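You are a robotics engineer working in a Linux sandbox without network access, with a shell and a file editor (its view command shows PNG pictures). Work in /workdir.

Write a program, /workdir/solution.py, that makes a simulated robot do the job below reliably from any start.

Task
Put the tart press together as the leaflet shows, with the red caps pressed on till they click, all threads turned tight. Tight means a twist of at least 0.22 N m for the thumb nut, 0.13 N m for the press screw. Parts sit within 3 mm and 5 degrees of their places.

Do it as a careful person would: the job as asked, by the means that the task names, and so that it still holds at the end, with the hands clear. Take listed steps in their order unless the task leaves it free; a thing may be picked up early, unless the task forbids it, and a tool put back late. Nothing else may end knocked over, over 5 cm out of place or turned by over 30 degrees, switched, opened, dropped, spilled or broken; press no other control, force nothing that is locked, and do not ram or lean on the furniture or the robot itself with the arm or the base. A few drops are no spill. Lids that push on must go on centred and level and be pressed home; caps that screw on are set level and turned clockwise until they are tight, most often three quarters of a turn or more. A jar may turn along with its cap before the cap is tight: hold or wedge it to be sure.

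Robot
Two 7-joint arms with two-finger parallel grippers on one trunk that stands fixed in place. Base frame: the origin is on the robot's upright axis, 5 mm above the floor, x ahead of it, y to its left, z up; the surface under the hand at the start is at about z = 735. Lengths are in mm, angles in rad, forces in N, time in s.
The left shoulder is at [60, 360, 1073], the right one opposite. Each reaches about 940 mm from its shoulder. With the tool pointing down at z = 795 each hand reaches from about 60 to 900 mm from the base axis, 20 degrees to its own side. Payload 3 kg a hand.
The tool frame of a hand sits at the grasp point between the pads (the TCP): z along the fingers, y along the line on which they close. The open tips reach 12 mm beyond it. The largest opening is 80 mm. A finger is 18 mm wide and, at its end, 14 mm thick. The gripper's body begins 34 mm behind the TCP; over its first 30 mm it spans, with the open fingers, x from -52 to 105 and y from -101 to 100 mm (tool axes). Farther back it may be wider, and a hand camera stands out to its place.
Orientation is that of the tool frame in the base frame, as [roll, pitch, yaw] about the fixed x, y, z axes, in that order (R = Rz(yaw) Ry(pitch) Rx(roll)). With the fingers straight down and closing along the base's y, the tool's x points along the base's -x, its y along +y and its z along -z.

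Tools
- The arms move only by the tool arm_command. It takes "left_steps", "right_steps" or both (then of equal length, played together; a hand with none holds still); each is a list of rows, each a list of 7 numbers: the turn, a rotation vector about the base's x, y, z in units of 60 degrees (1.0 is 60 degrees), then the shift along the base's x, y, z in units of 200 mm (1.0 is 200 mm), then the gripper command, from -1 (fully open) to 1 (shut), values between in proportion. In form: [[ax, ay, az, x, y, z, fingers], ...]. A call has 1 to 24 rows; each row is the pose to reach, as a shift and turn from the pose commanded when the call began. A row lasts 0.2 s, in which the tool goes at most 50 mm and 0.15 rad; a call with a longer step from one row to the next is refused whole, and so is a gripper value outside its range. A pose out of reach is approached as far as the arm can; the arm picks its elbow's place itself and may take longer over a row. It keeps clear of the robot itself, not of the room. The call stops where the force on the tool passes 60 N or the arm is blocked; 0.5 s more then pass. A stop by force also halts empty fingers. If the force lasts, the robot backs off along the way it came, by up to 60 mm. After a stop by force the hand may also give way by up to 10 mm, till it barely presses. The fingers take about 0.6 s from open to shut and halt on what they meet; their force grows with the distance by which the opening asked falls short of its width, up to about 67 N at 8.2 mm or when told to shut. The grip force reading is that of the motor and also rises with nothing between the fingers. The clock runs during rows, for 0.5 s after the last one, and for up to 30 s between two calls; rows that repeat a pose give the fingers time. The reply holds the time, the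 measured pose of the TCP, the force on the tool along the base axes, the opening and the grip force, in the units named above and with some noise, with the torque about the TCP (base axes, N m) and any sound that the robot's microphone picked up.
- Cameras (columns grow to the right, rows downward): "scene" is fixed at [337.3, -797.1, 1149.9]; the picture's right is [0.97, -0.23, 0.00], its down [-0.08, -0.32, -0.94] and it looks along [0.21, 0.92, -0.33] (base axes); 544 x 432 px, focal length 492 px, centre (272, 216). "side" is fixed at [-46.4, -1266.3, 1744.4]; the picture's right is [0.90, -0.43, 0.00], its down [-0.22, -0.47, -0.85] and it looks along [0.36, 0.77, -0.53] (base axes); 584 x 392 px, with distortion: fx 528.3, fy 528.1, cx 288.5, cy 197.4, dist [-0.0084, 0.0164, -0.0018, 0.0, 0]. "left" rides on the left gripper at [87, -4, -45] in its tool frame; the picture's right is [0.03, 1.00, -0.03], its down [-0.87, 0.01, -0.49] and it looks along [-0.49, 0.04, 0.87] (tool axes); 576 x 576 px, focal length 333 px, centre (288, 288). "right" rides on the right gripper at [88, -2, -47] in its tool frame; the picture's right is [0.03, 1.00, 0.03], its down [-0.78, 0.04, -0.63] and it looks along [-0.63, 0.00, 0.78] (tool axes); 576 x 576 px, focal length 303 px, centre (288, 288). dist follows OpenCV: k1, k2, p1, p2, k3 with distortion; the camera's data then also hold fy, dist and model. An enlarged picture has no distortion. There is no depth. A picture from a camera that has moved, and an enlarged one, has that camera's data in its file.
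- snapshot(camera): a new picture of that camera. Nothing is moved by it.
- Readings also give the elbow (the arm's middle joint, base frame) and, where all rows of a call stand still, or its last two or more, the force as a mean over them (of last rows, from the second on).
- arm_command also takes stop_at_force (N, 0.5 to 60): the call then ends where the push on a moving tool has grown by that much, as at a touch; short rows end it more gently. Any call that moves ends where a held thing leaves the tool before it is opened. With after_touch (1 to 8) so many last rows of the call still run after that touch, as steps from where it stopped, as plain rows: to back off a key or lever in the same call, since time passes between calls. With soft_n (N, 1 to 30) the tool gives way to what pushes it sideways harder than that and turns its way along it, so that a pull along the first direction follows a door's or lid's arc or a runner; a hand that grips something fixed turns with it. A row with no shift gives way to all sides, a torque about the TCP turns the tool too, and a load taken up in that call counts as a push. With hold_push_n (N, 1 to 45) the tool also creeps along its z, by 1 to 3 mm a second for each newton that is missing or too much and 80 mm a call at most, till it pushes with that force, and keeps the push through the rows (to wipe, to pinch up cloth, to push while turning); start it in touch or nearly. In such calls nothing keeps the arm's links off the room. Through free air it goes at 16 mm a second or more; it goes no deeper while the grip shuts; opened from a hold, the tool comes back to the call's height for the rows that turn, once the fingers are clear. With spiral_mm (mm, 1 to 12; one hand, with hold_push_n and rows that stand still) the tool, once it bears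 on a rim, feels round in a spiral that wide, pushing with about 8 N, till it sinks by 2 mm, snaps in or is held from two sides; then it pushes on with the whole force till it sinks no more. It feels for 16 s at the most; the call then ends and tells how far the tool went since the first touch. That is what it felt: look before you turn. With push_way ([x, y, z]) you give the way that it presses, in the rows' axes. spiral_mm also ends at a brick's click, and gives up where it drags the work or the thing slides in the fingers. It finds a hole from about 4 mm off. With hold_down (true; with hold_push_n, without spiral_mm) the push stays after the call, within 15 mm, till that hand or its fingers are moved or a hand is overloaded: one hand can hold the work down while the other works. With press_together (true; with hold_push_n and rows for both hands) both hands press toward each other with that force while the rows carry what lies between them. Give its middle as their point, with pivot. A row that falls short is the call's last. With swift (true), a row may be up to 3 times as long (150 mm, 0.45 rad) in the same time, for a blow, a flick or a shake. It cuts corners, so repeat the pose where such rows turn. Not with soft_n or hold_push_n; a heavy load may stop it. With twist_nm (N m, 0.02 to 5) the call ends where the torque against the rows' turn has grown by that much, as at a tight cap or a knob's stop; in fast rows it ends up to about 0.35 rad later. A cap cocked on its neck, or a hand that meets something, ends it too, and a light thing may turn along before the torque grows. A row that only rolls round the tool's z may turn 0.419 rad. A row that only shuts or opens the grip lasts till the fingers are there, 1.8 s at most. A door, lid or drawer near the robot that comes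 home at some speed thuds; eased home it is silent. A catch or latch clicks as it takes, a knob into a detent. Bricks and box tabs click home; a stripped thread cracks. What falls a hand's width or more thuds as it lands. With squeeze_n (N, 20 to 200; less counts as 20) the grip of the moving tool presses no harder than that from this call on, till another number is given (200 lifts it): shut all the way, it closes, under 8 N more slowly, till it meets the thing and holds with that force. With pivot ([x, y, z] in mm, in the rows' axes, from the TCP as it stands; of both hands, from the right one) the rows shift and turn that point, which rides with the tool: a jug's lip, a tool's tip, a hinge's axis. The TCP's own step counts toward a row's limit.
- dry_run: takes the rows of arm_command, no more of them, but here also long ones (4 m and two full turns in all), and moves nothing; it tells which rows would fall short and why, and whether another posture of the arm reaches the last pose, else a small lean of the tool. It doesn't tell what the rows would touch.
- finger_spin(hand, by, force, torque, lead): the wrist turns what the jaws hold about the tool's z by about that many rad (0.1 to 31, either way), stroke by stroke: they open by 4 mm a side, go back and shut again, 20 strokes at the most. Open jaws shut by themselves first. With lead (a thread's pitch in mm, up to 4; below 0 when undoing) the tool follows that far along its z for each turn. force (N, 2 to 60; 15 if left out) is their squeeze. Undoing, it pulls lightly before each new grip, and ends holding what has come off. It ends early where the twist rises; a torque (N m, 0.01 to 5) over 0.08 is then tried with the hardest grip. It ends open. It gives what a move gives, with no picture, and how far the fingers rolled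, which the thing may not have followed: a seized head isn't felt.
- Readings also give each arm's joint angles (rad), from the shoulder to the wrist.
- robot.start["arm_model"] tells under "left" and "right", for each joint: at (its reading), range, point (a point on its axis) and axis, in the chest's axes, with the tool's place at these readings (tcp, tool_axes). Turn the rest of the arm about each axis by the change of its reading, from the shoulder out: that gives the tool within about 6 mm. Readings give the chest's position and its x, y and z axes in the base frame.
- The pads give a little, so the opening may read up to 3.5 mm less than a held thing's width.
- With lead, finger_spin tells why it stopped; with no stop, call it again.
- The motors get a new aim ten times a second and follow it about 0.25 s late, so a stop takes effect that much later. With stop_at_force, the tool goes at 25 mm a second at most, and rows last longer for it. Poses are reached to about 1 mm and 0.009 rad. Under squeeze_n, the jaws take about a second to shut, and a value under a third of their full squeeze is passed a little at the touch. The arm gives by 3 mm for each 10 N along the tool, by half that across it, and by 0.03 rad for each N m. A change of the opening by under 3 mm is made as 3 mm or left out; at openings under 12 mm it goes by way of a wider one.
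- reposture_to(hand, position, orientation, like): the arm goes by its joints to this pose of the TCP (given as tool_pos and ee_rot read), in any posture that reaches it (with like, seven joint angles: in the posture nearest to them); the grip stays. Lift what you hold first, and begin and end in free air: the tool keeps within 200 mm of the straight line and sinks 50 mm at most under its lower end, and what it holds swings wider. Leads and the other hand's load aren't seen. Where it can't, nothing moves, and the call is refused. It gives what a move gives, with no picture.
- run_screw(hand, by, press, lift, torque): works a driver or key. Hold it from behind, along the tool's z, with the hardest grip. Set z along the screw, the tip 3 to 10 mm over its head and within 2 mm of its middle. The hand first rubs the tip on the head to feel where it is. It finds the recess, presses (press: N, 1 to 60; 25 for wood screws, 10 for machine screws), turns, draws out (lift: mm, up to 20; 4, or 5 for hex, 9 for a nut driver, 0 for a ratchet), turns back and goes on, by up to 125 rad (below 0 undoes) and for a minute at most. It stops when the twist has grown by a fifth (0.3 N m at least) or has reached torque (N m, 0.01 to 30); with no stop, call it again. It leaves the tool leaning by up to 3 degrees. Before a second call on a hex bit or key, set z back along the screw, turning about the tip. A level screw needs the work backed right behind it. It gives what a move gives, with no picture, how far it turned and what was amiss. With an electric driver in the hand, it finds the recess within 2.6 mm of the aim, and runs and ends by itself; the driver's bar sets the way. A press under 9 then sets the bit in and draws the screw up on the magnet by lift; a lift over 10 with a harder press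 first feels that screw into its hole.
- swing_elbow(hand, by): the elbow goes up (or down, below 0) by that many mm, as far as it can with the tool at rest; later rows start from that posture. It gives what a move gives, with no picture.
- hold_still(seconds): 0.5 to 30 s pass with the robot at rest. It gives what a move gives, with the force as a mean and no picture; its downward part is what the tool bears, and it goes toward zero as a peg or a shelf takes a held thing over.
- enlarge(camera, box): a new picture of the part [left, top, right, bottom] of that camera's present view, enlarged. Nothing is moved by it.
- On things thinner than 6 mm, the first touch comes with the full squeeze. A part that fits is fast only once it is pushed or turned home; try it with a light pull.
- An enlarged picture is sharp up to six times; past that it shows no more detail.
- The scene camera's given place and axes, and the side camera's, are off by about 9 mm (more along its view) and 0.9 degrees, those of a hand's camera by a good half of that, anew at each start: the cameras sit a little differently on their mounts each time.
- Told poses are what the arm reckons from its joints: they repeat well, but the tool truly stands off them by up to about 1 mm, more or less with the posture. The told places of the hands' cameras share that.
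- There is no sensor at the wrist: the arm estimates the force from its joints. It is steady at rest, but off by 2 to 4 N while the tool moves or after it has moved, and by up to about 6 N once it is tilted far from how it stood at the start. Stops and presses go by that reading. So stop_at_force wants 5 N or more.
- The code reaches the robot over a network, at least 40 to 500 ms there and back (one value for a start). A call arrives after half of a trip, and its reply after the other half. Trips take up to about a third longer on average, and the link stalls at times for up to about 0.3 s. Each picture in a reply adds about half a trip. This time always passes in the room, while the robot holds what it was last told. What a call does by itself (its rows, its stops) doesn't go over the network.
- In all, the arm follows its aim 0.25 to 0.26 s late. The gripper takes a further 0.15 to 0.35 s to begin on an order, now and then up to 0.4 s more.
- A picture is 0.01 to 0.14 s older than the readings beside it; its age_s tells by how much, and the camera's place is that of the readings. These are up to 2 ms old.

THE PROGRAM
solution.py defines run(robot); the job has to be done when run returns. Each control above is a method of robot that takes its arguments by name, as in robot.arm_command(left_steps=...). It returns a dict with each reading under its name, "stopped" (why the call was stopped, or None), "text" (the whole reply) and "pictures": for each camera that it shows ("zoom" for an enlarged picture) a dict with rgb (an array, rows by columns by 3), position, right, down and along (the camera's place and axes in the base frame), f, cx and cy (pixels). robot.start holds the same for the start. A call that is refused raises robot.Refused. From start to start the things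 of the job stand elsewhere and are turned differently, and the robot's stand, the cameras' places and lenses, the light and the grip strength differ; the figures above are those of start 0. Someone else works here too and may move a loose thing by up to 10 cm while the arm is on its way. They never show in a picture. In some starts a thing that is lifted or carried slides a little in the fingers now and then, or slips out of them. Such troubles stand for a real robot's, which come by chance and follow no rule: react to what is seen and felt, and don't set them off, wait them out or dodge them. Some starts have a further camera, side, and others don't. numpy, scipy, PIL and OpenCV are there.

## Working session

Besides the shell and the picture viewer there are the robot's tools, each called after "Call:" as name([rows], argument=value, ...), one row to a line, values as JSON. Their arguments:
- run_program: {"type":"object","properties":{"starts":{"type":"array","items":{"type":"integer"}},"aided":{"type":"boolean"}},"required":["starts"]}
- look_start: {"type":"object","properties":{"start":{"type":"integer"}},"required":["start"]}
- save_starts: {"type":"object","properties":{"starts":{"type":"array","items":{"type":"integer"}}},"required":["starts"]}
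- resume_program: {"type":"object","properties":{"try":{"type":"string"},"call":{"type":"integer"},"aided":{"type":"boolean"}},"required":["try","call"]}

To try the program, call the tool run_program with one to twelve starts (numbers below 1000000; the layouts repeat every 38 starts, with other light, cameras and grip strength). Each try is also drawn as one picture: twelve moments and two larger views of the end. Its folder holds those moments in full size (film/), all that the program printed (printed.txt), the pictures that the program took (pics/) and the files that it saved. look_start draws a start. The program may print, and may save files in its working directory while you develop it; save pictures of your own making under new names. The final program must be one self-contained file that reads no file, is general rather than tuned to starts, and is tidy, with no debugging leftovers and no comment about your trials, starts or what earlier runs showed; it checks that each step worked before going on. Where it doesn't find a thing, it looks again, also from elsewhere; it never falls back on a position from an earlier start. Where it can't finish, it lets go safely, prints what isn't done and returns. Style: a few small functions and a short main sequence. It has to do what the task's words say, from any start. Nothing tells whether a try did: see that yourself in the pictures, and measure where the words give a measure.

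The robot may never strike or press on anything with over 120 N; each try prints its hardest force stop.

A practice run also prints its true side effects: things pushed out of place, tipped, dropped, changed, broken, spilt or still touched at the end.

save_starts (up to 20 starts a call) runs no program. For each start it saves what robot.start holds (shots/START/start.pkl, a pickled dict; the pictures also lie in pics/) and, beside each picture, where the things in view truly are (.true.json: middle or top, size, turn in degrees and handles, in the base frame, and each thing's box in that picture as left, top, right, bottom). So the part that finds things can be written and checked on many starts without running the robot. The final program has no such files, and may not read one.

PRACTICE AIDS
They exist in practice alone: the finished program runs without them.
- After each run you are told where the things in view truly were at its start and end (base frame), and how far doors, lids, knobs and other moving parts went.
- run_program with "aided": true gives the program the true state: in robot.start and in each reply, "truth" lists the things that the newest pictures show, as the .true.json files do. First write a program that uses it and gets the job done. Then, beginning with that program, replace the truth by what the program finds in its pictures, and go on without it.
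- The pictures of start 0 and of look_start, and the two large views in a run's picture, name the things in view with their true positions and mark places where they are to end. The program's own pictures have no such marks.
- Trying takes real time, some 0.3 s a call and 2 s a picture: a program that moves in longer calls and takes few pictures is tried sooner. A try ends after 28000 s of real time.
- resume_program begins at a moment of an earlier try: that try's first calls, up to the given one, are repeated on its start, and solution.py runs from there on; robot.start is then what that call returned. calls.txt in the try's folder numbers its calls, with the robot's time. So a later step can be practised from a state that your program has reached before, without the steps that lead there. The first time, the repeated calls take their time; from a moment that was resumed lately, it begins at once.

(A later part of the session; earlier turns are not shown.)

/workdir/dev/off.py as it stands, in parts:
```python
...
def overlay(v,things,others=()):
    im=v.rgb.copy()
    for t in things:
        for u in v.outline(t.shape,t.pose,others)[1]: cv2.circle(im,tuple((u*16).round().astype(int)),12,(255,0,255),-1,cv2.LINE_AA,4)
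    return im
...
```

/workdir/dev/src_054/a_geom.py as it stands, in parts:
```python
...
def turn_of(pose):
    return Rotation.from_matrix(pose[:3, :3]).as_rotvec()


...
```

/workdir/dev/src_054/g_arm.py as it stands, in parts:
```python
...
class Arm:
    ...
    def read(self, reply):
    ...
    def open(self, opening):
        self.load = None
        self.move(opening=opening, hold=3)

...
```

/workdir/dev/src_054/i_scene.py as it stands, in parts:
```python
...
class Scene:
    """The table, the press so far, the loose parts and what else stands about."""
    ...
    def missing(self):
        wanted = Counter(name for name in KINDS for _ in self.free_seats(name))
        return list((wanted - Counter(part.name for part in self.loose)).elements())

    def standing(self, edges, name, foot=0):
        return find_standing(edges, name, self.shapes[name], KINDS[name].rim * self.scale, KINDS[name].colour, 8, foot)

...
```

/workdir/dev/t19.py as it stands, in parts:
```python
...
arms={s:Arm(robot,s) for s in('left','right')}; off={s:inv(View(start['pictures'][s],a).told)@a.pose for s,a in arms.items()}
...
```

View /tmp/a.png

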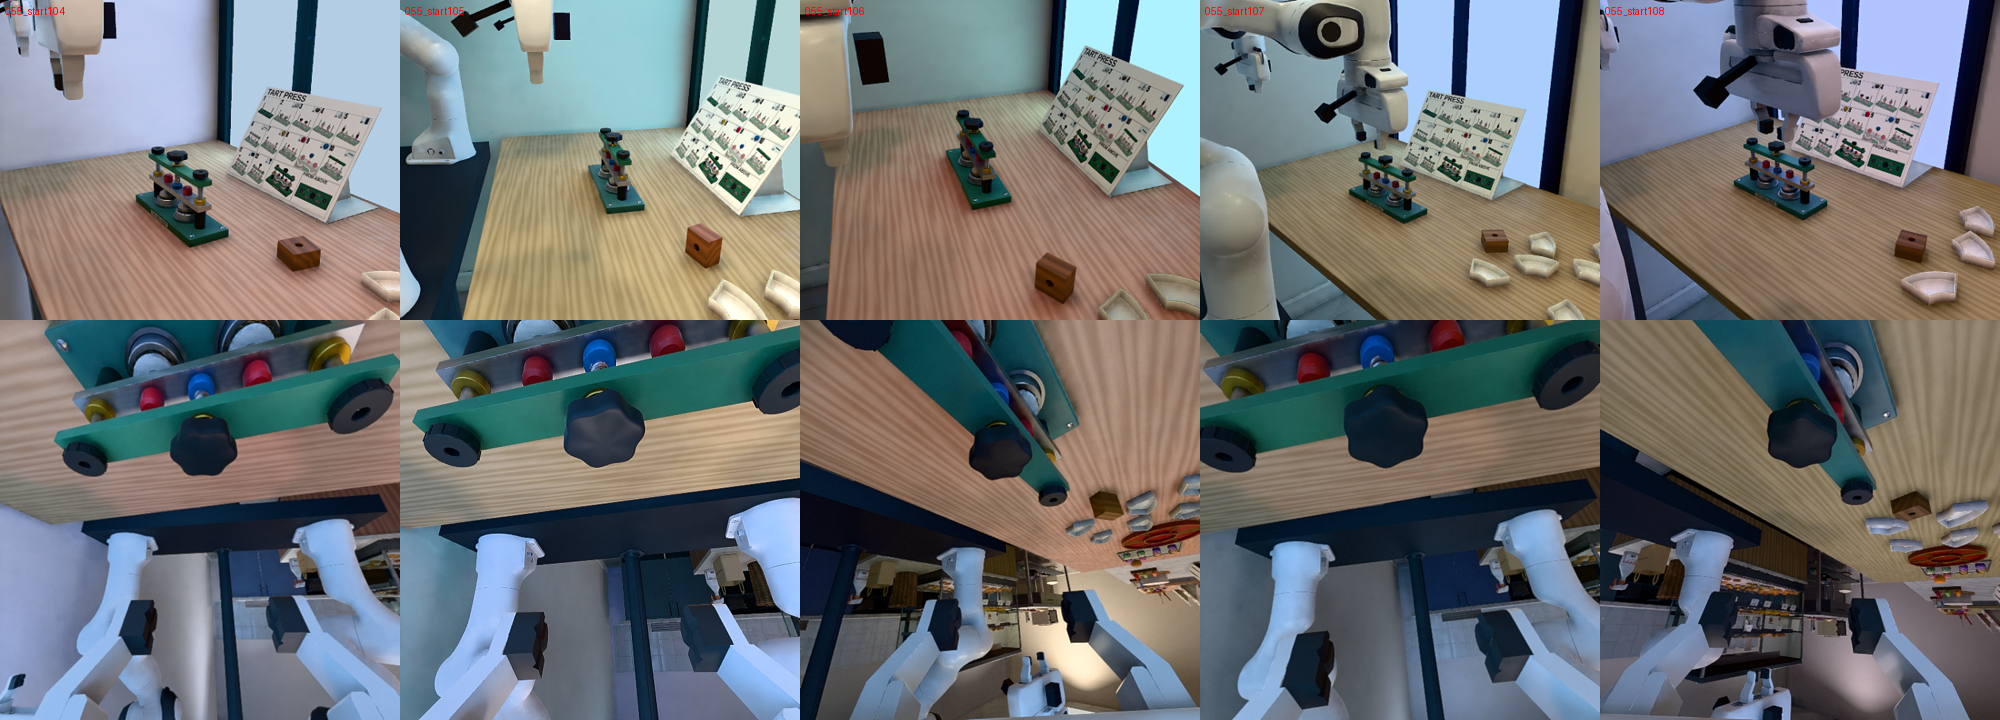

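Call:
run_program(starts=[109,110,111,112,113])

```text
start 109: the program ran to its end; ended at 2205 s after 871 calls; force stops 0; side effects: none; picture: runs/056_start109/film.png
truly, at the start (base frame, mm): press die middle [451.0, 131.0, 749.0], turned -178.0 degrees; fluted tart tin middle [488.0, 469.0, 749.0], turned -65.0 degrees; press plunger middle [584.0, -298.0, 769.0], turned -23.0 degrees; stop sleeve middle [501.0, 253.0, 762.0], turned -126.0 degrees; guide bush middle [631.0, -92.0, 750.0], turned -93.0 degrees; press die middle [739.0, -197.0, 749.0], turned 115.0 degrees; fluted tart tin middle [687.0, 354.0, 749.0], turned -27.0 degrees; press plunger middle [393.0, 77.0, 769.0], turned 16.0 degrees; stop sleeve middle [437.0, 13.0, 762.0], turned -40.0 degrees; guide bush middle [508.0, -55.0, 750.0], turned -32.0 degrees; ram bar middle [666.0, 69.0, 746.0], turned -93.0 degrees; thrust pad middle [806.0, -199.0, 749.0], turned 124.0 degrees; press bridge middle [752.0, 23.0, 748.0], turned -89.0 degrees; plunger cap middle [657.0, -187.0, 749.0], turned -169.0 degrees; thumb nut middle [488.0, -243.0, 748.0], turned -150.0 degrees; plunger cap middle [434.0, -92.0, 749.0], turned 19.0 degrees
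truly, at the end (base frame, mm): press die middle [571.0, 132.0, 769.0], turned 49.0 degrees; fluted tart tin middle [577.0, 36.0, 775.0], turned -2.0 degrees; press plunger middle [577.0, 37.0, 798.0], turned 40.0 degrees; stop sleeve middle [568.0, 189.0, 782.0], turned -113.0 degrees; guide bush middle [568.0, 189.0, 816.0], turned -9.0 degrees; press die middle [577.0, 37.0, 769.0], turned 178.0 degrees; fluted tart tin middle [571.0, 132.0, 775.0], turned -85.0 degrees; press plunger middle [571.0, 132.0, 798.0], turned -43.0 degrees; stop sleeve middle [581.0, -20.0, 782.0], turned -42.0 degrees; guide bush middle [580.0, -20.0, 816.0], turned -49.0 degrees; ram bar middle [574.0, 84.0, 810.0], turned 94.0 degrees; thrust pad middle [573.0, 84.0, 817.0], turned 77.0 degrees; press bridge middle [575.0, 84.0, 867.0], turned -87.0 degrees; plunger cap middle [577.0, 37.0, 826.0], turned -45.0 degrees; thumb nut middle [568.0, 189.0, 879.0], turned -92.0 degrees; plunger cap middle [571.0, 132.0, 826.0], turned -36.0 degrees
Looking again: the screw is not between the fingers.
The tart press is put together.

start 110: the program ran to its end; ended at 2089 s after 868 calls; force stops 0; side effects: none; picture: runs/056_start110/film.png
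truly, at the start (base frame, mm): press die middle [594.0, 381.0, 754.0], turned 89.0 degrees; fluted tart tin middle [700.0, 472.0, 753.0], turned -29.0 degrees; press plunger middle [647.0, 28.0, 772.0], turned -56.0 degrees; stop sleeve middle [644.0, -73.0, 766.0], turned -47.0 degrees; guide bush middle [633.0, 182.0, 754.0], turned -116.0 degrees; press die middle [414.0, 456.0, 754.0], turned 93.0 degrees; fluted tart tin middle [485.0, 12.0, 753.0], turned -40.0 degrees; press plunger middle [442.0, 196.0, 772.0], turned -131.0 degrees; stop sleeve middle [699.0, 380.0, 766.0], turned -43.0 degrees; guide bush middle [673.0, -224.0, 754.0], turned 110.0 degrees; ram bar middle [683.0, 181.0, 750.0], turned -92.0 degrees; thrust pad middle [791.0, 562.0, 753.0], turned 149.0 degrees; press bridge middle [760.0, 200.0, 752.0], turned -93.0 degrees; plunger cap middle [488.0, 137.0, 753.0], turned -175.0 degrees; thumb nut middle [733.0, -7.0, 752.0], turned -148.0 degrees; plunger cap middle [446.0, 73.0, 753.0], turned 38.0 degrees
truly, at the end (base frame, mm): press die middle [569.0, 156.0, 772.0], turned -114.0 degrees; fluted tart tin middle [574.0, 247.0, 778.0], turned -92.0 degrees; press plunger middle [569.0, 156.0, 800.0], turned -10.0 degrees; stop sleeve middle [578.0, 301.0, 785.0], turned -51.0 degrees; guide bush middle [578.0, 301.0, 817.0], turned -24.0 degrees; press die middle [575.0, 247.0, 772.0], turned 10.0 degrees; fluted tart tin middle [569.0, 156.0, 778.0], turned 17.0 degrees; press plunger middle [575.0, 247.0, 800.0], turned 165.0 degrees; stop sleeve middle [566.0, 102.0, 785.0], turned -37.0 degrees; guide bush middle [566.0, 102.0, 817.0], turned 107.0 degrees; ram bar middle [572.0, 201.0, 812.0], turned -94.0 degrees; thrust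 pad middle [572.0, 201.0, 818.0], turned -159.0 degrees; press bridge middle [572.0, 202.0, 866.0], turned 87.0 degrees; plunger cap middle [575.0, 247.0, 826.0], turned 67.0 degrees; thumb nut middle [565.0, 103.0, 877.0], turned 134.0 degrees; plunger cap middle [569.0, 156.0, 826.0], turned 89.0 degrees
The tart press is put together.

start 111: the program ran to its end; ended at 2073 s after 911 calls; force stops 0; side effects: none; picture: runs/056_start111/film.png
truly, at the start (base frame, mm): press die middle [691.0, -136.0, 759.0], turned -3.0 degrees; fluted tart tin middle [736.0, 356.0, 759.0], turned 68.0 degrees; press plunger middle [616.0, 395.0, 778.0], turned -8.0 degrees; stop sleeve middle [458.0, -198.0, 771.0], turned -137.0 degrees; guide bush middle [513.0, 316.0, 760.0], turned 64.0 degrees; press die middle [442.0, 352.0, 759.0], turned -130.0 degrees; fluted tart tin middle [391.0, -114.0, 759.0], turned -95.0 degrees; press plunger middle [676.0, 458.0, 778.0], turned -89.0 degrees; stop sleeve middle [837.0, -145.0, 771.0], turned 66.0 degrees; guide bush middle [450.0, -90.0, 760.0], turned 42.0 degrees; ram bar middle [780.0, 168.0, 756.0], turned 87.0 degrees; thrust pad middle [378.0, -169.0, 759.0], turned -87.0 degrees; press bridge middle [689.0, 150.0, 758.0], turned 99.0 degrees; plunger cap middle [443.0, 177.0, 759.0], turned -50.0 degrees; thumb nut middle [453.0, 122.0, 758.0], turned 30.0 degrees; plunger cap middle [771.0, -100.0, 759.0], turned -117.0 degrees
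truly, at the end (base frame, mm): press die middle [578.0, 74.0, 778.0], turned 57.0 degrees; fluted tart tin middle [577.0, 74.0, 783.0], turned 123.0 degrees; press plunger middle [578.0, 74.0, 806.0], turned 47.0 degrees; stop sleeve middle [574.0, 20.0, 790.0], turned -148.0 degrees; guide bush middle [589.0, 219.0, 823.0], turned 66.0 degrees; press die middle [585.0, 165.0, 778.0], turned 166.0 degrees; fluted tart tin middle [584.0, 165.0, 783.0], turned 170.0 degrees; press plunger middle [585.0, 165.0, 806.0], turned -153.0 degrees; stop sleeve middle [589.0, 219.0, 790.0], turned 172.0 degrees; guide bush middle [574.0, 20.0, 823.0], turned 43.0 degrees; ram bar middle [581.0, 120.0, 817.0], turned 86.0 degrees; thrust pad middle [581.0, 120.0, 824.0], turned -36.0 degrees; press bridge middle [582.0, 120.0, 872.0], turned 86.0 degrees; plunger cap middle [585.0, 165.0, 832.0], turned -74.0 degrees; thumb nut middle [589.0, 219.0, 883.0], turned -43.0 degrees; plunger cap middle [578.0, 74.0, 832.0], turned -67.0 degrees
The tart press is put together.

start 112: the program ran to its end; ended at 3227 s after 1298 calls; force stops 0; side effects: none; picture: runs/056_start112/film.png
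truly, at the start (base frame, mm): press die middle [610.0, -273.0, 757.0], turned 31.0 degrees; fluted tart tin middle [831.0, 143.0, 757.0], turned 174.0 degrees; press plunger middle [606.0, 377.0, 777.0], turned -134.0 degrees; stop sleeve middle [728.0, -204.0, 770.0], turned 26.0 degrees; guide bush middle [537.0, 261.0, 758.0], turned 52.0 degrees; press die middle [535.0, -8.0, 757.0], turned 128.0 degrees; fluted tart tin middle [828.0, -284.0, 757.0], turned 3.0 degrees; press plunger middle [702.0, -258.0, 777.0], turned -46.0 degrees; stop sleeve middle [709.0, 161.0, 770.0], turned 1.0 degrees; guide bush middle [521.0, -283.0, 758.0], turned 160.0 degrees; ram bar middle [740.0, -28.0, 754.0], turned -91.0 degrees; thrust pad middle [476.0, -286.0, 757.0], turned -10.0 degrees; press bridge middle [810.0, -85.0, 756.0], turned -107.0 degrees; plunger cap middle [719.0, 364.0, 757.0], turned 14.0 degrees; thumb nut middle [467.0, -55.0, 756.0], turned 34.0 degrees; plunger cap middle [793.0, -346.0, 757.0], turned -104.0 degrees
truly, at the end (base frame, mm): press die middle [627.0, -103.0, 777.0], turned 126.0 degrees; fluted tart tin middle [831.0, 143.0, 757.0], turned 174.0 degrees; press plunger middle [606.0, 377.0, 777.0], turned -134.0 degrees; stop sleeve middle [728.0, -204.0, 770.0], turned 26.0 degrees; guide bush middle [537.0, 261.0, 758.0], turned 52.0 degrees; press die middle [632.0, -8.0, 777.0], turned -110.0 degrees; fluted tart tin middle [626.0, -104.0, 782.0], turned 55.0 degrees; press plunger middle [702.0, -258.0, 777.0], turned -46.0 degrees; stop sleeve middle [709.0, 161.0, 770.0], turned 1.0 degrees; guide bush middle [521.0, -283.0, 758.0], turned 160.0 degrees; ram bar middle [740.0, -28.0, 754.0], turned -91.0 degrees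; thrust pad middle [476.0, -286.0, 757.0], turned -10.0 degrees; press bridge middle [810.0, -85.0, 756.0], turned -107.0 degrees; plunger cap middle [719.0, 364.0, 757.0], turned 14.0 degrees; thumb nut middle [467.0, -55.0, 756.0], turned 34.0 degrees; plunger cap middle [793.0, -346.0, 757.0], turned -104.0 degrees
Looking again: the die slipped out of the fingers.
Looking again: no tin is to be seen.
Stopped: a tin is nowhere to be seen. Not done: tin, plunger, sleeve, ram bar, bush, cap, pad, bridge, nut, screw.

start 113: the program ran to its end; ended at 2102 s after 911 calls; force stops 0; side effects: none; picture: runs/056_start113/film.png
truly, at the start (base frame, mm): press die middle [486.0, 115.0, 747.0], turned 151.0 degrees; fluted tart tin middle [717.0, -91.0, 746.0], turned -11.0 degrees; press plunger middle [714.0, -185.0, 766.0], turned -160.0 degrees; stop sleeve middle [588.0, 236.0, 759.0], turned 158.0 degrees; guide bush middle [508.0, -153.0, 748.0], turned -8.0 degrees; press die middle [567.0, -323.0, 747.0], turned -74.0 degrees; fluted tart tin middle [643.0, -119.0, 746.0], turned 121.0 degrees; press plunger middle [820.0, -98.0, 766.0], turned -16.0 degrees; stop sleeve middle [417.0, 68.0, 759.0], turned -164.0 degrees; guide bush middle [481.0, -61.0, 748.0], turned 89.0 degrees; ram bar middle [715.0, 130.0, 743.0], turned 103.0 degrees; thrust pad middle [683.0, -41.0, 746.0], turned -66.0 degrees; press bridge middle [805.0, 64.0, 745.0], turned -76.0 degrees; plunger cap middle [671.0, -326.0, 746.0], turned 87.0 degrees; thumb nut middle [678.0, 318.0, 745.0], turned 171.0 degrees; plunger cap middle [450.0, 235.0, 746.0], turned 161.0 degrees
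truly, at the end (base frame, mm): press die middle [609.0, 98.0, 766.0], turned 97.0 degrees; fluted tart tin middle [618.0, 6.0, 771.0], turned 104.0 degrees; press plunger middle [618.0, 7.0, 794.0], turned -95.0 degrees; stop sleeve middle [623.0, -48.0, 778.0], turned -172.0 degrees; guide bush middle [603.0, 152.0, 811.0], turned -8.0 degrees; press die middle [618.0, 6.0, 766.0], turned -9.0 degrees; fluted tart tin middle [609.0, 98.0, 771.0], turned -78.0 degrees; press plunger middle [609.0, 98.0, 794.0], turned -70.0 degrees; stop sleeve middle [603.0, 153.0, 778.0], turned -175.0 degrees; guide bush middle [624.0, -48.0, 811.0], turned 89.0 degrees; ram bar middle [613.0, 52.0, 806.0], turned 96.0 degrees; thrust pad middle [613.0, 52.0, 812.0], turned 145.0 degrees; press bridge middle [614.0, 53.0, 861.0], turned -84.0 degrees; plunger cap middle [618.0, 7.0, 820.0], turned 158.0 degrees; thumb nut middle [624.0, -48.0, 872.0], turned 108.0 degrees; plunger cap middle [609.0, 98.0, 820.0], turned 112.0 degrees
The tart press is put together.
```

Call:
save_starts(starts=[112])

```text
shots/112: start.pkl, pics/000_scene.true.json, pics/000_right.true.json, pics/000_left.true.json, pics/000_side.true.json
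```

```bash
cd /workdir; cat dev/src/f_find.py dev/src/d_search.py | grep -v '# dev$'
```

```text
WORK_AREA = (280, -620), (990, 640)
COLOURS = {"grey": (5.1, -0.05, -0.1), "dark": (4.05, -0.05, 0), "black": (3.55, -0.05, -0.05), "brass": (4.6, 0.2, 0.9),
           "red": (4.4, 1.1, 0.1), "blue": (4.6, -0.85, -0.6), "green": (4.45, -0.9, 0.05), "wood": (4.5, 0.3, 0.4)}
TABLE_LIGHT = 4.9
TO_HUES = np.array([[1 / 3, 1 / 3, 1 / 3], [1, -1, 0], [0, 1, -1]]).T     # from the logarithms of red, green, blue


def best(things):
    return max(things, key=lambda thing: thing.score)


def nearest_views(views, points, count=3):
    showing = [view for view in views if view.shows(view.project(points)).mean() > 0.7]
    return sorted(showing, key=lambda view: norm(view.camera[:3, 3] - points.mean(0)))[:count]


def hues_of(points, views, percent=50):
    return np.median([np.percentile(sample(view.image, view.project(points[None]))[0], percent, 0) for view in views], 0) @ TO_HUES


def colour_miss(thing, views, colour):
    return max(norm(hues_of(thing.cloud * 0.85 + thing.middle * 0.15, views) - COLOURS[colour]) - 0.4, 0)


def bare_die(part, views, others):
    """Whether what seems to be a tin is the hollow of a die, which has the same edges but is not dark."""
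    tops = [apply(die.pose, circle(0, 0.93 * die.shape.radius, die.shape.height, 40)[0])
            for die in others if (part.name, die.name) == ("tin", "die") and norm(die.middle - part.middle) < 15]
    return any(hues_of(top, views, 75)[0] - hues_of(part.cloud, views)[0] < 0.65 for top in tops)


def judged(thing, views, colour, doubt, reaches=(3, 2, 1)):
    """The thing refined on its nearest views; its edges and colour add to its score."""
    views = nearest_views(views, thing.cloud)
    if not views:
        return thing
    seen = best(refine(thing.put(thing.pose @ yawed(roll)), views, doubt, reaches) for roll in thing.shape.rolls)
    seen.score += thing.score - 0.5 * colour_miss(seen, views, colour)
    return seen


def lengthwise(thing, views, others):
    """A bar, moved along itself to where its ends and holes fit as well as its sides."""
    return best_shift(thing, views, spread(-110, 110, 1)[:, None] * thing.pose[:3, 0], 1.5, others) if thing.shape.boxes else thing


def find_standing(edges, name, shape, rim, colour, count, foot=0):
    """A thing that stands on the table, or lies about level on something at the height foot."""
    turns, step = (np.arange(0, np.pi, 0.035), 2) if shape.boxes else ((0,), 1)
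    doubt = (3, 3, foot / 2, foot / 100, foot / 100, 0.05 * bool(shape.boxes))
    for pose, merit in edges.matches(shape, rim, foot, count, turns, step):
        yield judged(Thing(name, shape, pose, merit), edges.views, colour, doubt)


def resting_poses(shape):
    """The ways in which a turned part can stand or lie, with its middle over the origin."""
    form, middle = shape.turned[0][1], (0, shape.cloud[:, 2].mean())
    hull = ConvexHull(np.vstack([form, form * (-1, 1)]))
    for (a, b), (x, z, offset) in zip(hull.points[hull.simplices], hull.equations):
        if (a - middle) @ (b - a) < 0 < (b - middle) @ (b - a) and x > -1e-6 and norm(b - a) > 7:
            pose = rise(-offset) @ pitched(np.arctan2(x, -z))
            yield frame((-apply(pose, shape.cloud)[:, 0].mean(), 0, 0)) @ pose


def all_round(pose):
    """The pose of a turned part, turned about the upright in as many steps as its tilt calls for."""
    return [yawed(turn) @ pose for turn in np.linspace(0, 2 * np.pi, 1 + int(24 * norm(pose[:2, 2])), False)]


def coloured_spots(edges, colour, floor, height, known, taken, count):
    """The places of the floor that look most like the colour at that height over it, where no known thing is in the way."""
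    cells, miss, seen = floor + (0, 0, height), 0.5, 0.2
    for view in edges.views:
        pixels = view.project(cells)
        shown, hues = sample(view.clear_of(known), pixels), sample(view.image, pixels) @ TO_HUES
        if shown.any():
            hues[..., 0] += TABLE_LIGHT - np.median(hues[shown > 0, 0])
            miss += shown * (norm(hues - COLOURS[colour], axis=2) - sample(view.striking, pixels))
            seen += shown
    miss = ndimage.gaussian_filter(miss / seen, 1.2)
    miss[taken(cells)] = np.inf
    spots = np.argwhere(miss == ndimage.minimum_filter(miss, 15))
    return [floor[spot] for spot in sorted(map(tuple, spots), key=lambda spot: miss[spot])[:count]]


def find_resting(edges, name, shape, floor, known, taken, count):
    """A turned part in any of its resting poses, sought at the unexplained spots of its colour."""
    colour, shifts = KINDS[name].colour, level_shifts(24, 3)
    for spot in coloured_spots(edges, colour, floor, 0.9 * min(shape.radius, shape.height), known, taken, count):
        views = nearest_views(edges.views, spot[None])
        for rest in resting_poses(shape):
            things = [best_shift(Thing(name, shape, frame(spot) @ pose), views, shifts, 2.5, fill=1) for pose in all_round(rest)]
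            for thing in sorted(things, key=lambda thing: 0.3 * taken(thing.cloud).mean() - thing.score)[:2]:
                yield judged(thing, views, colour, (3, 3, 0.1, 0.002, 0.002, 0.3), (4, 3, 2, 1))


def likely_fits(guess, floor):
    """Lists of things like the guess: some for the ways of resting on the floor, and some for being propped up."""
    if guess.shape.boxes:
        bars = [Thing(guess.name, shape, rise(-shape.cloud[:, 2].min())) for shape in (guess.shape, *guess.shape.upset())]
        return ([[bar.put(frame(floor, (0, 0, turn_of(guess.pose)[2] + turn)) @ bar.pose) for turn in spread(-0.3, 0.3, 0.025)]
                 for bar in bars],
                [[bar.put(guess.pose @ frame(turn=(roll, tilt, 0))) for roll, tilt in product((-0.3, 0, 0.3), spread(-0.15, 0.15, 0.04))]
                 for bar in bars[:-1]])
    centred = frame(-guess.shape.cloud.mean(0))
    return ([[guess.put(frame(floor) @ pose) for pose in all_round(rest)] for rest in resting_poses(guess.shape)],
            [[guess.put(frame(guess.middle) @ pose) for tilt in spread(0, np.pi, 0.35) for pose in all_round(pitched(tilt) @ centred)]])


def closer_fit(guess, views, floor, others):
    """The part as close views show it. It is taken to rest on the floor, unless propped up it fits much better."""
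    def fitted(groups, shifts, doubt):
        for things in groups:
            things = [best_shift(thing, views, shifts, 2, others, 0.5) for thing in things]
            for thing, roll in product(sorted(things, key=lambda thing: -thing.score)[:3], guess.shape.rolls):
                rolled = lengthwise(thing.put(thing.pose @ yawed(roll)), views, others)
                yield refine(rolled, views, doubt, (4, 3, 2, 1.5, 1, 0.6), others)

    def evidence(thing):
        count = sum(len(view.outline(thing.shape, thing.pose, others)[0]) for view in views)
        return (thing.score - 0.3) * count * (0.75 + 0.25 * (thing in resting) + 0.03 * thing.pose[2, 2])

    rests, props = likely_fits(guess, floor)
    shifts = grid(spread(-15, 15, 3), spread(-15, 15, 3), spread(-8, 16, 4)).reshape(-1, 3)
    resting = list(fitted(rests, level_shifts(24, 2), (3, 3, 0.5, 0, 0, 0.2)))
    return max(*resting, *fitted(props, shifts, (3, 3, 3, 0.2, 0.2, 0.2)), key=evidence)


def find_block(edges, scale, taken):
    shapes = [Shape(boxes=[((-32, -wide, 0), (32, wide, high))], scale=scale) for wide, high in ((32, 40), (20, 64))]
    return pick_out([block for shape in shapes for block in find_standing(edges, "block", shape, shape.height, "wood", 20)
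                     if block.at[0] > 380 and not taken(block.at) and block.score > 0.3], ["block"])


def find_dishes(edges, taken, height=22):
    """The dishes and other wide, low things, each as a cloud of points that covers it."""
    cells, rims = edges.cells(height), norm(edges.at(height - 2), axis=2) > 0.45
    rims[rims] = ~taken(cells[rims])
    labels, count = ndimage.label(ndimage.maximum_filter(rims, 9))
    for label in range(1, count + 1):
        rim = np.argwhere(rims & (labels == label))
        if len(rim) > 150 and np.linalg.eigvalsh(np.cov(rim.T))[0] > 120 and rim[:, 0].mean() > 100:
            cover = cv2.fillConvexPoly(np.zeros(rims.shape, "u1"), cv2.convexHull(rim[:, ::-1].astype("i4")), 1)
            cloud = np.vstack([cells[tuple(rim[::3].T)], cells[::5, ::5][cover[::5, ::5] > 0]])
            yield Thing("dish", SimpleNamespace(cloud=cloud), np.eye(4))


def find_leaflet(edges, scale):
    foot, card = (Shape(boxes=[((0, -212, low), (0.5, 212, high))], scale=scale) for low, high in ((-5, 0), (0, 307)))
    found = []
    for pose, merit in edges.matches(foot, 0, 2, 25, np.arange(-0.3, 0.3, 0.015), 2):
        pose = pose @ pitched(0.553)
        views = nearest_views(edges.views, apply(pose, card.cloud), 4)
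        found.append(best_shift(Thing("leaflet", card, pose), views, spread(-60, 60, 2)[:, None] * pose[:3, 1], 3))
        found[-1].score += merit
    return best(found)


def find_wall(views, table):
    """The pose of the table's left edge, where the wall rises; y points into the wall."""
    edges = EdgeMap(views, table, (330, 400), (930, 850))
    return edges.matches(Shape(boxes=[((-280, 0, -5), (280, 0.5, 0))]), 0, 0, 1, np.arange(-0.2, 0.2, 0.01), 2)[0][0]


def overlap(one, other):
    """The share of one thing's top view that lies in the other's."""
    return np.mean(cKDTree(other.cloud[:, :2]).query(one.cloud[:, :2])[0] < 4)


def pick_out(found, names):
    """The best of the things found, bars first: one for each name, no two in one place."""
    names, chosen = list(names), []
    for thing in sorted(found, key=lambda thing: (not thing.shape.boxes, -thing.score)):
        if thing.name in names and all(max(overlap(thing, other), overlap(other, thing)) < 0.4 for other in chosen):
            names.remove(thing.name)
            chosen.append(thing)
    return chosen


# ---------------------------------------------------------------- finding things

class EdgeMap:
    """The level edges on which several views agree, as seen from above at 1 mm a cell."""

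    def __init__(self, views, level, low, high):
        self.views, self.level, self.low = views, level, np.array(low, float)
        self.size = tuple(np.subtract(high, low).astype(int))
        self.layers = []
        cells = self.cells(0, 100).astype("f4")
        for view in views:
            eye, pixels = view.camera[:3, 3], view.project(cells)
            coarse = np.maximum(norm(cells - eye.astype("f4"), axis=2) / view.f, 1).astype("f4")
            image = sample(view.image, pixels)
            dx, dy = (cv2.Sobel(image, -1, *order, scale=1 / 8) for order in ((0, 1), (1, 0)))
            xx, yy, xy = (cv2.transform(a * b, np.ones((1, 3))) for a, b in ((dx, dx), (dy, dy), (dx, dy)))
            weight = sample(view.open, pixels) / coarse ** 2
            gain = weight / (cv2.dilate(xx + yy, np.ones((3, 3))) + (0.1 / coarse) ** 2)
            self.layers.append((eye, np.dstack([(xx - yy) * gain, 2 * xy * gain, weight]).astype("f2")))

    def cells(self, height, margin=0):
        return grid(*(np.arange(-margin, n + margin) + a for a, n in zip(self.low, self.size)), [self.level + height])[:, :, 0]

    def at(self, height):
        """Edges at that height over the level: cosine and sine of twice the normal's angle."""
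        total = 0
        for eye, layer in self.layers:
            zoom = (eye[2] - self.level) / (eye[2] - self.level - height)
            row, column = (eye[:2] - self.low) * (1 - zoom) + 100
            total = total + cv2.warpAffine(layer.astype("f4"), np.array([[zoom, 0, column], [0, zoom, row]]), self.size[::-1],
                                           flags=cv2.INTER_LINEAR | cv2.WARP_INVERSE_MAP)
        return total[..., :2] / (total[..., 2:] + 0.1)

    def matches(self, shape, rim, foot, count, turns=(0,), step=1):
        """The poses, with the shape's origin at height foot, whose creases at its rim fit best."""
        field = cv2.GaussianBlur(self.at(foot + rim), (0, 0), 0.6 * step)[::step, ::step]
        points, tangents = (np.vstack(column) for column in zip(*shape.creases))
        on_rim = abs(points[:, 2] - rim) < 0.3
        points, tangents = points[on_rim] / step, tangents[on_rim]
        half = int(norm(points[:, :2], axis=1).max()) + 2
        best, best_turn = np.zeros((2, *field.shape[:2]), "f4")
        for turn in turns:
            kernel = np.zeros((2 * half + 1, 2 * half + 1, 2), "f4")
            twice = 2 * (np.arctan2(tangents[:, 1], tangents[:, 0]) + turn)
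            cells = np.rint(apply(yawed(turn), points)[:, :2] + half).astype(int)
            np.add.at(kernel, tuple(cells.T), -np.c_[np.cos(twice), np.sin(twice)] / len(points))
            merit = sum(cv2.filter2D(field[..., k], -1, kernel[..., k], borderType=0) for k in (0, 1))
            best_turn[merit > best] = turn
            best = np.maximum(best, merit)
        peaks = np.argwhere((best == ndimage.maximum_filter(best, 9)) & (best > 0.08))
        peaks = sorted(map(tuple, peaks), key=lambda cell: -best[cell])[:count]
        return [(frame((*(self.low + np.multiply(cell, step)), self.level + foot), (0, 0, best_turn[cell])), best[cell])
                for cell in peaks]
```

```bash
cd /workdir && sed -n '1,/^Arm.look=look/p' dev/t19.py > dev/replay.py && cat > dev/t16.py <<'E'
exec(open('/workdir/dev/replay.py').read())
keepE=[]
_rt=Scene.read_table
def rt(s,e): keepE.append(e); _rt(s,e)
Scene.read_table=rt
sc=Scene(list(arms.values())); e=keepE[0]
print(len(sc.loose),sc.table,sc.scale,sc.missing(),'leaflet',sc.leaflet.at,turn_of(sc.leaflet.pose),sc.leaflet.score)
taken=sc.taken([sc.base],3)
for p in sc.standing(e,'tin'): print(p.at,round(p.score,2),taken(p.cloud).mean())
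V=e.views
cv2.imwrite('/tmp/a.png',np.vstack([np.hstack([overlay(V[i],[sc.leaflet]+sc.loose) for i in r]) for r in ((1,2,3),(8,9,4))])[...,::-1])
E
OMP_NUM_THREADS=1 timeout 550 python3 dev/t16.py 056_start112 112 tin
```

```text
14 747.0857497446258 0.9830026915751813 ['plunger', 'sleeve', 'bush', 'cap'] leaflet [313.8  277.95 749.09] [ 0.02  0.55 -0.06] 0.9021150153295129
[832.44 142.67 747.09] 1.29 1.0
[ 828.83 -284.68  747.09] 1.34 0.0
[536.08  -9.57 747.09] 0.97 0.0
[ 611.27 -273.58  747.09] 0.75 0.0
[ 703.66 -258.76  747.09] 0.51 0.0
[607.39 377.79 747.09] 0.44 1.0
[633.63 -97.2  747.09] 0.31 1.0
[ 554.65 -147.88  747.09] 0.58 0.07462686567164178
```

View /tmp/a.png

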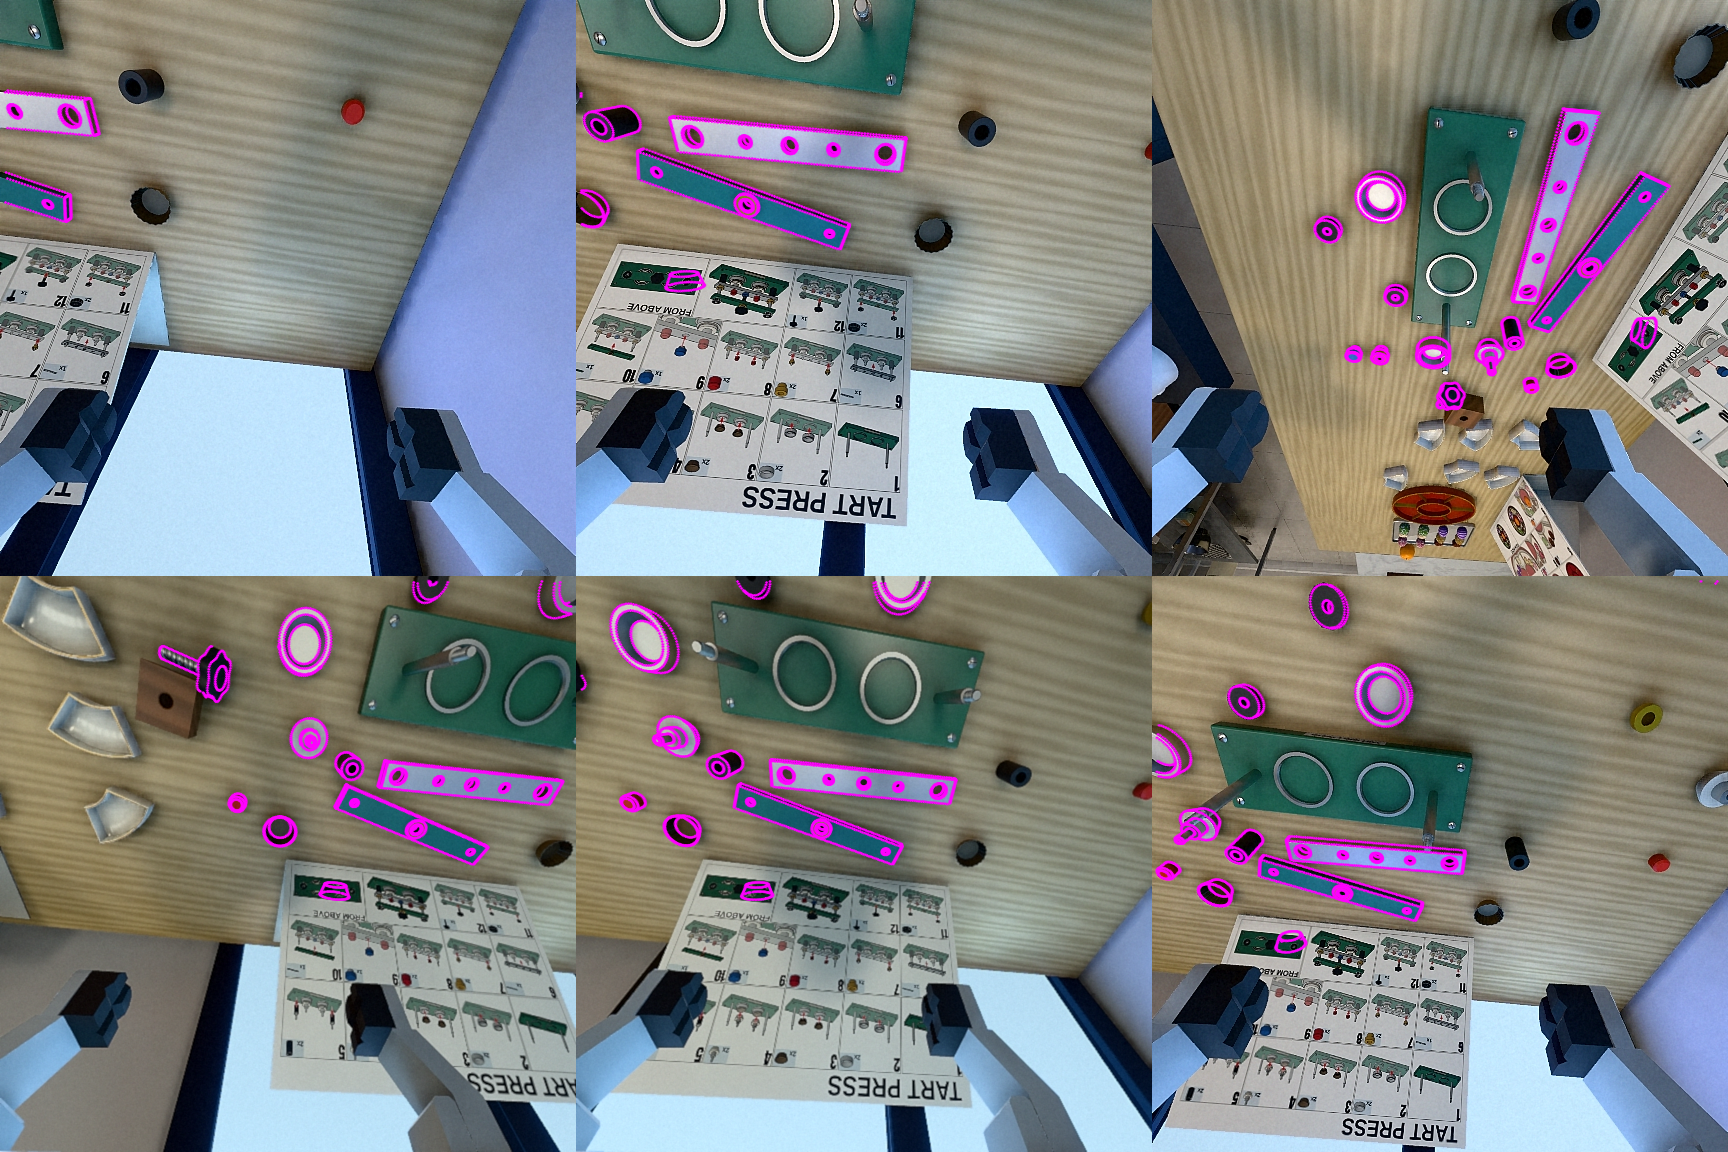

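Call:
save_starts(starts=[28,29,30,31,32,33,34,35,37,104,105,106,107,108,109,110,111,113])

```text
shots/28: start.pkl, pics/000_scene.true.json, pics/000_right.true.json, pics/000_left.true.json, pics/000_side.true.json
shots/29: start.pkl, pics/000_scene.true.json, pics/000_right.true.json, pics/000_left.true.json, pics/000_side.true.json
shots/30: start.pkl, pics/000_scene.true.json, pics/000_right.true.json, pics/000_left.true.json, pics/000_side.true.json
shots/31: start.pkl, pics/000_scene.true.json, pics/000_right.true.json, pics/000_left.true.json, pics/000_side.true.json
shots/32: start.pkl, pics/000_scene.true.json, pics/000_right.true.json, pics/000_left.true.json, pics/000_side.true.json
shots/33: start.pkl, pics/000_scene.true.json, pics/000_right.true.json, pics/000_left.true.json, pics/000_side.true.json
shots/34: start.pkl, pics/000_scene.true.json, pics/000_right.true.json, pics/000_left.true.json, pics/000_side.true.json
shots/35: start.pkl, pics/000_scene.true.json, pics/000_right.true.json, pics/000_left.true.json, pics/000_side.true.json
shots/37: start.pkl, pics/000_scene.true.json, pics/000_right.true.json, pics/000_left.true.json, pics/000_side.true.json
shots/104: start.pkl, pics/000_scene.true.json, pics/000_right.true.json, pics/000_left.true.json, pics/000_side.true.json
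shots/105: start.pkl, pics/000_scene.true.json, pics/000_right.true.json, pics/000_left.true.json, pics/000_side.true.json
shots/106: start.pkl, pics/000_scene.true.json, pics/000_right.true.json, pics/000_left.true.json, pics/000_side.true.json
shots/107: start.pkl, pics/000_scene.true.json, pics/000_right.true.json, pics/000_left.true.json, pics/000_side.true.json
shots/108: start.pkl, pics/000_scene.true.json, pics/000_right.true.json, pics/000_left.true.json, pics/000_side.true.json
shots/109: start.pkl, pics/000_scene.true.json, pics/000_right.true.json, pics/000_left.true.json, pics/000_side.true.json
shots/110: start.pkl, pics/000_scene.true.json, pics/000_right.true.json, pics/000_left.true.json, pics/000_side.true.json
shots/111: start.pkl, pics/000_scene.true.json, pics/000_right.true.json, pics/000_left.true.json, pics/000_side.true.json
shots/113: start.pkl, pics/000_scene.true.json, pics/000_right.true.json, pics/000_left.true.json, pics/000_side.true.json
```

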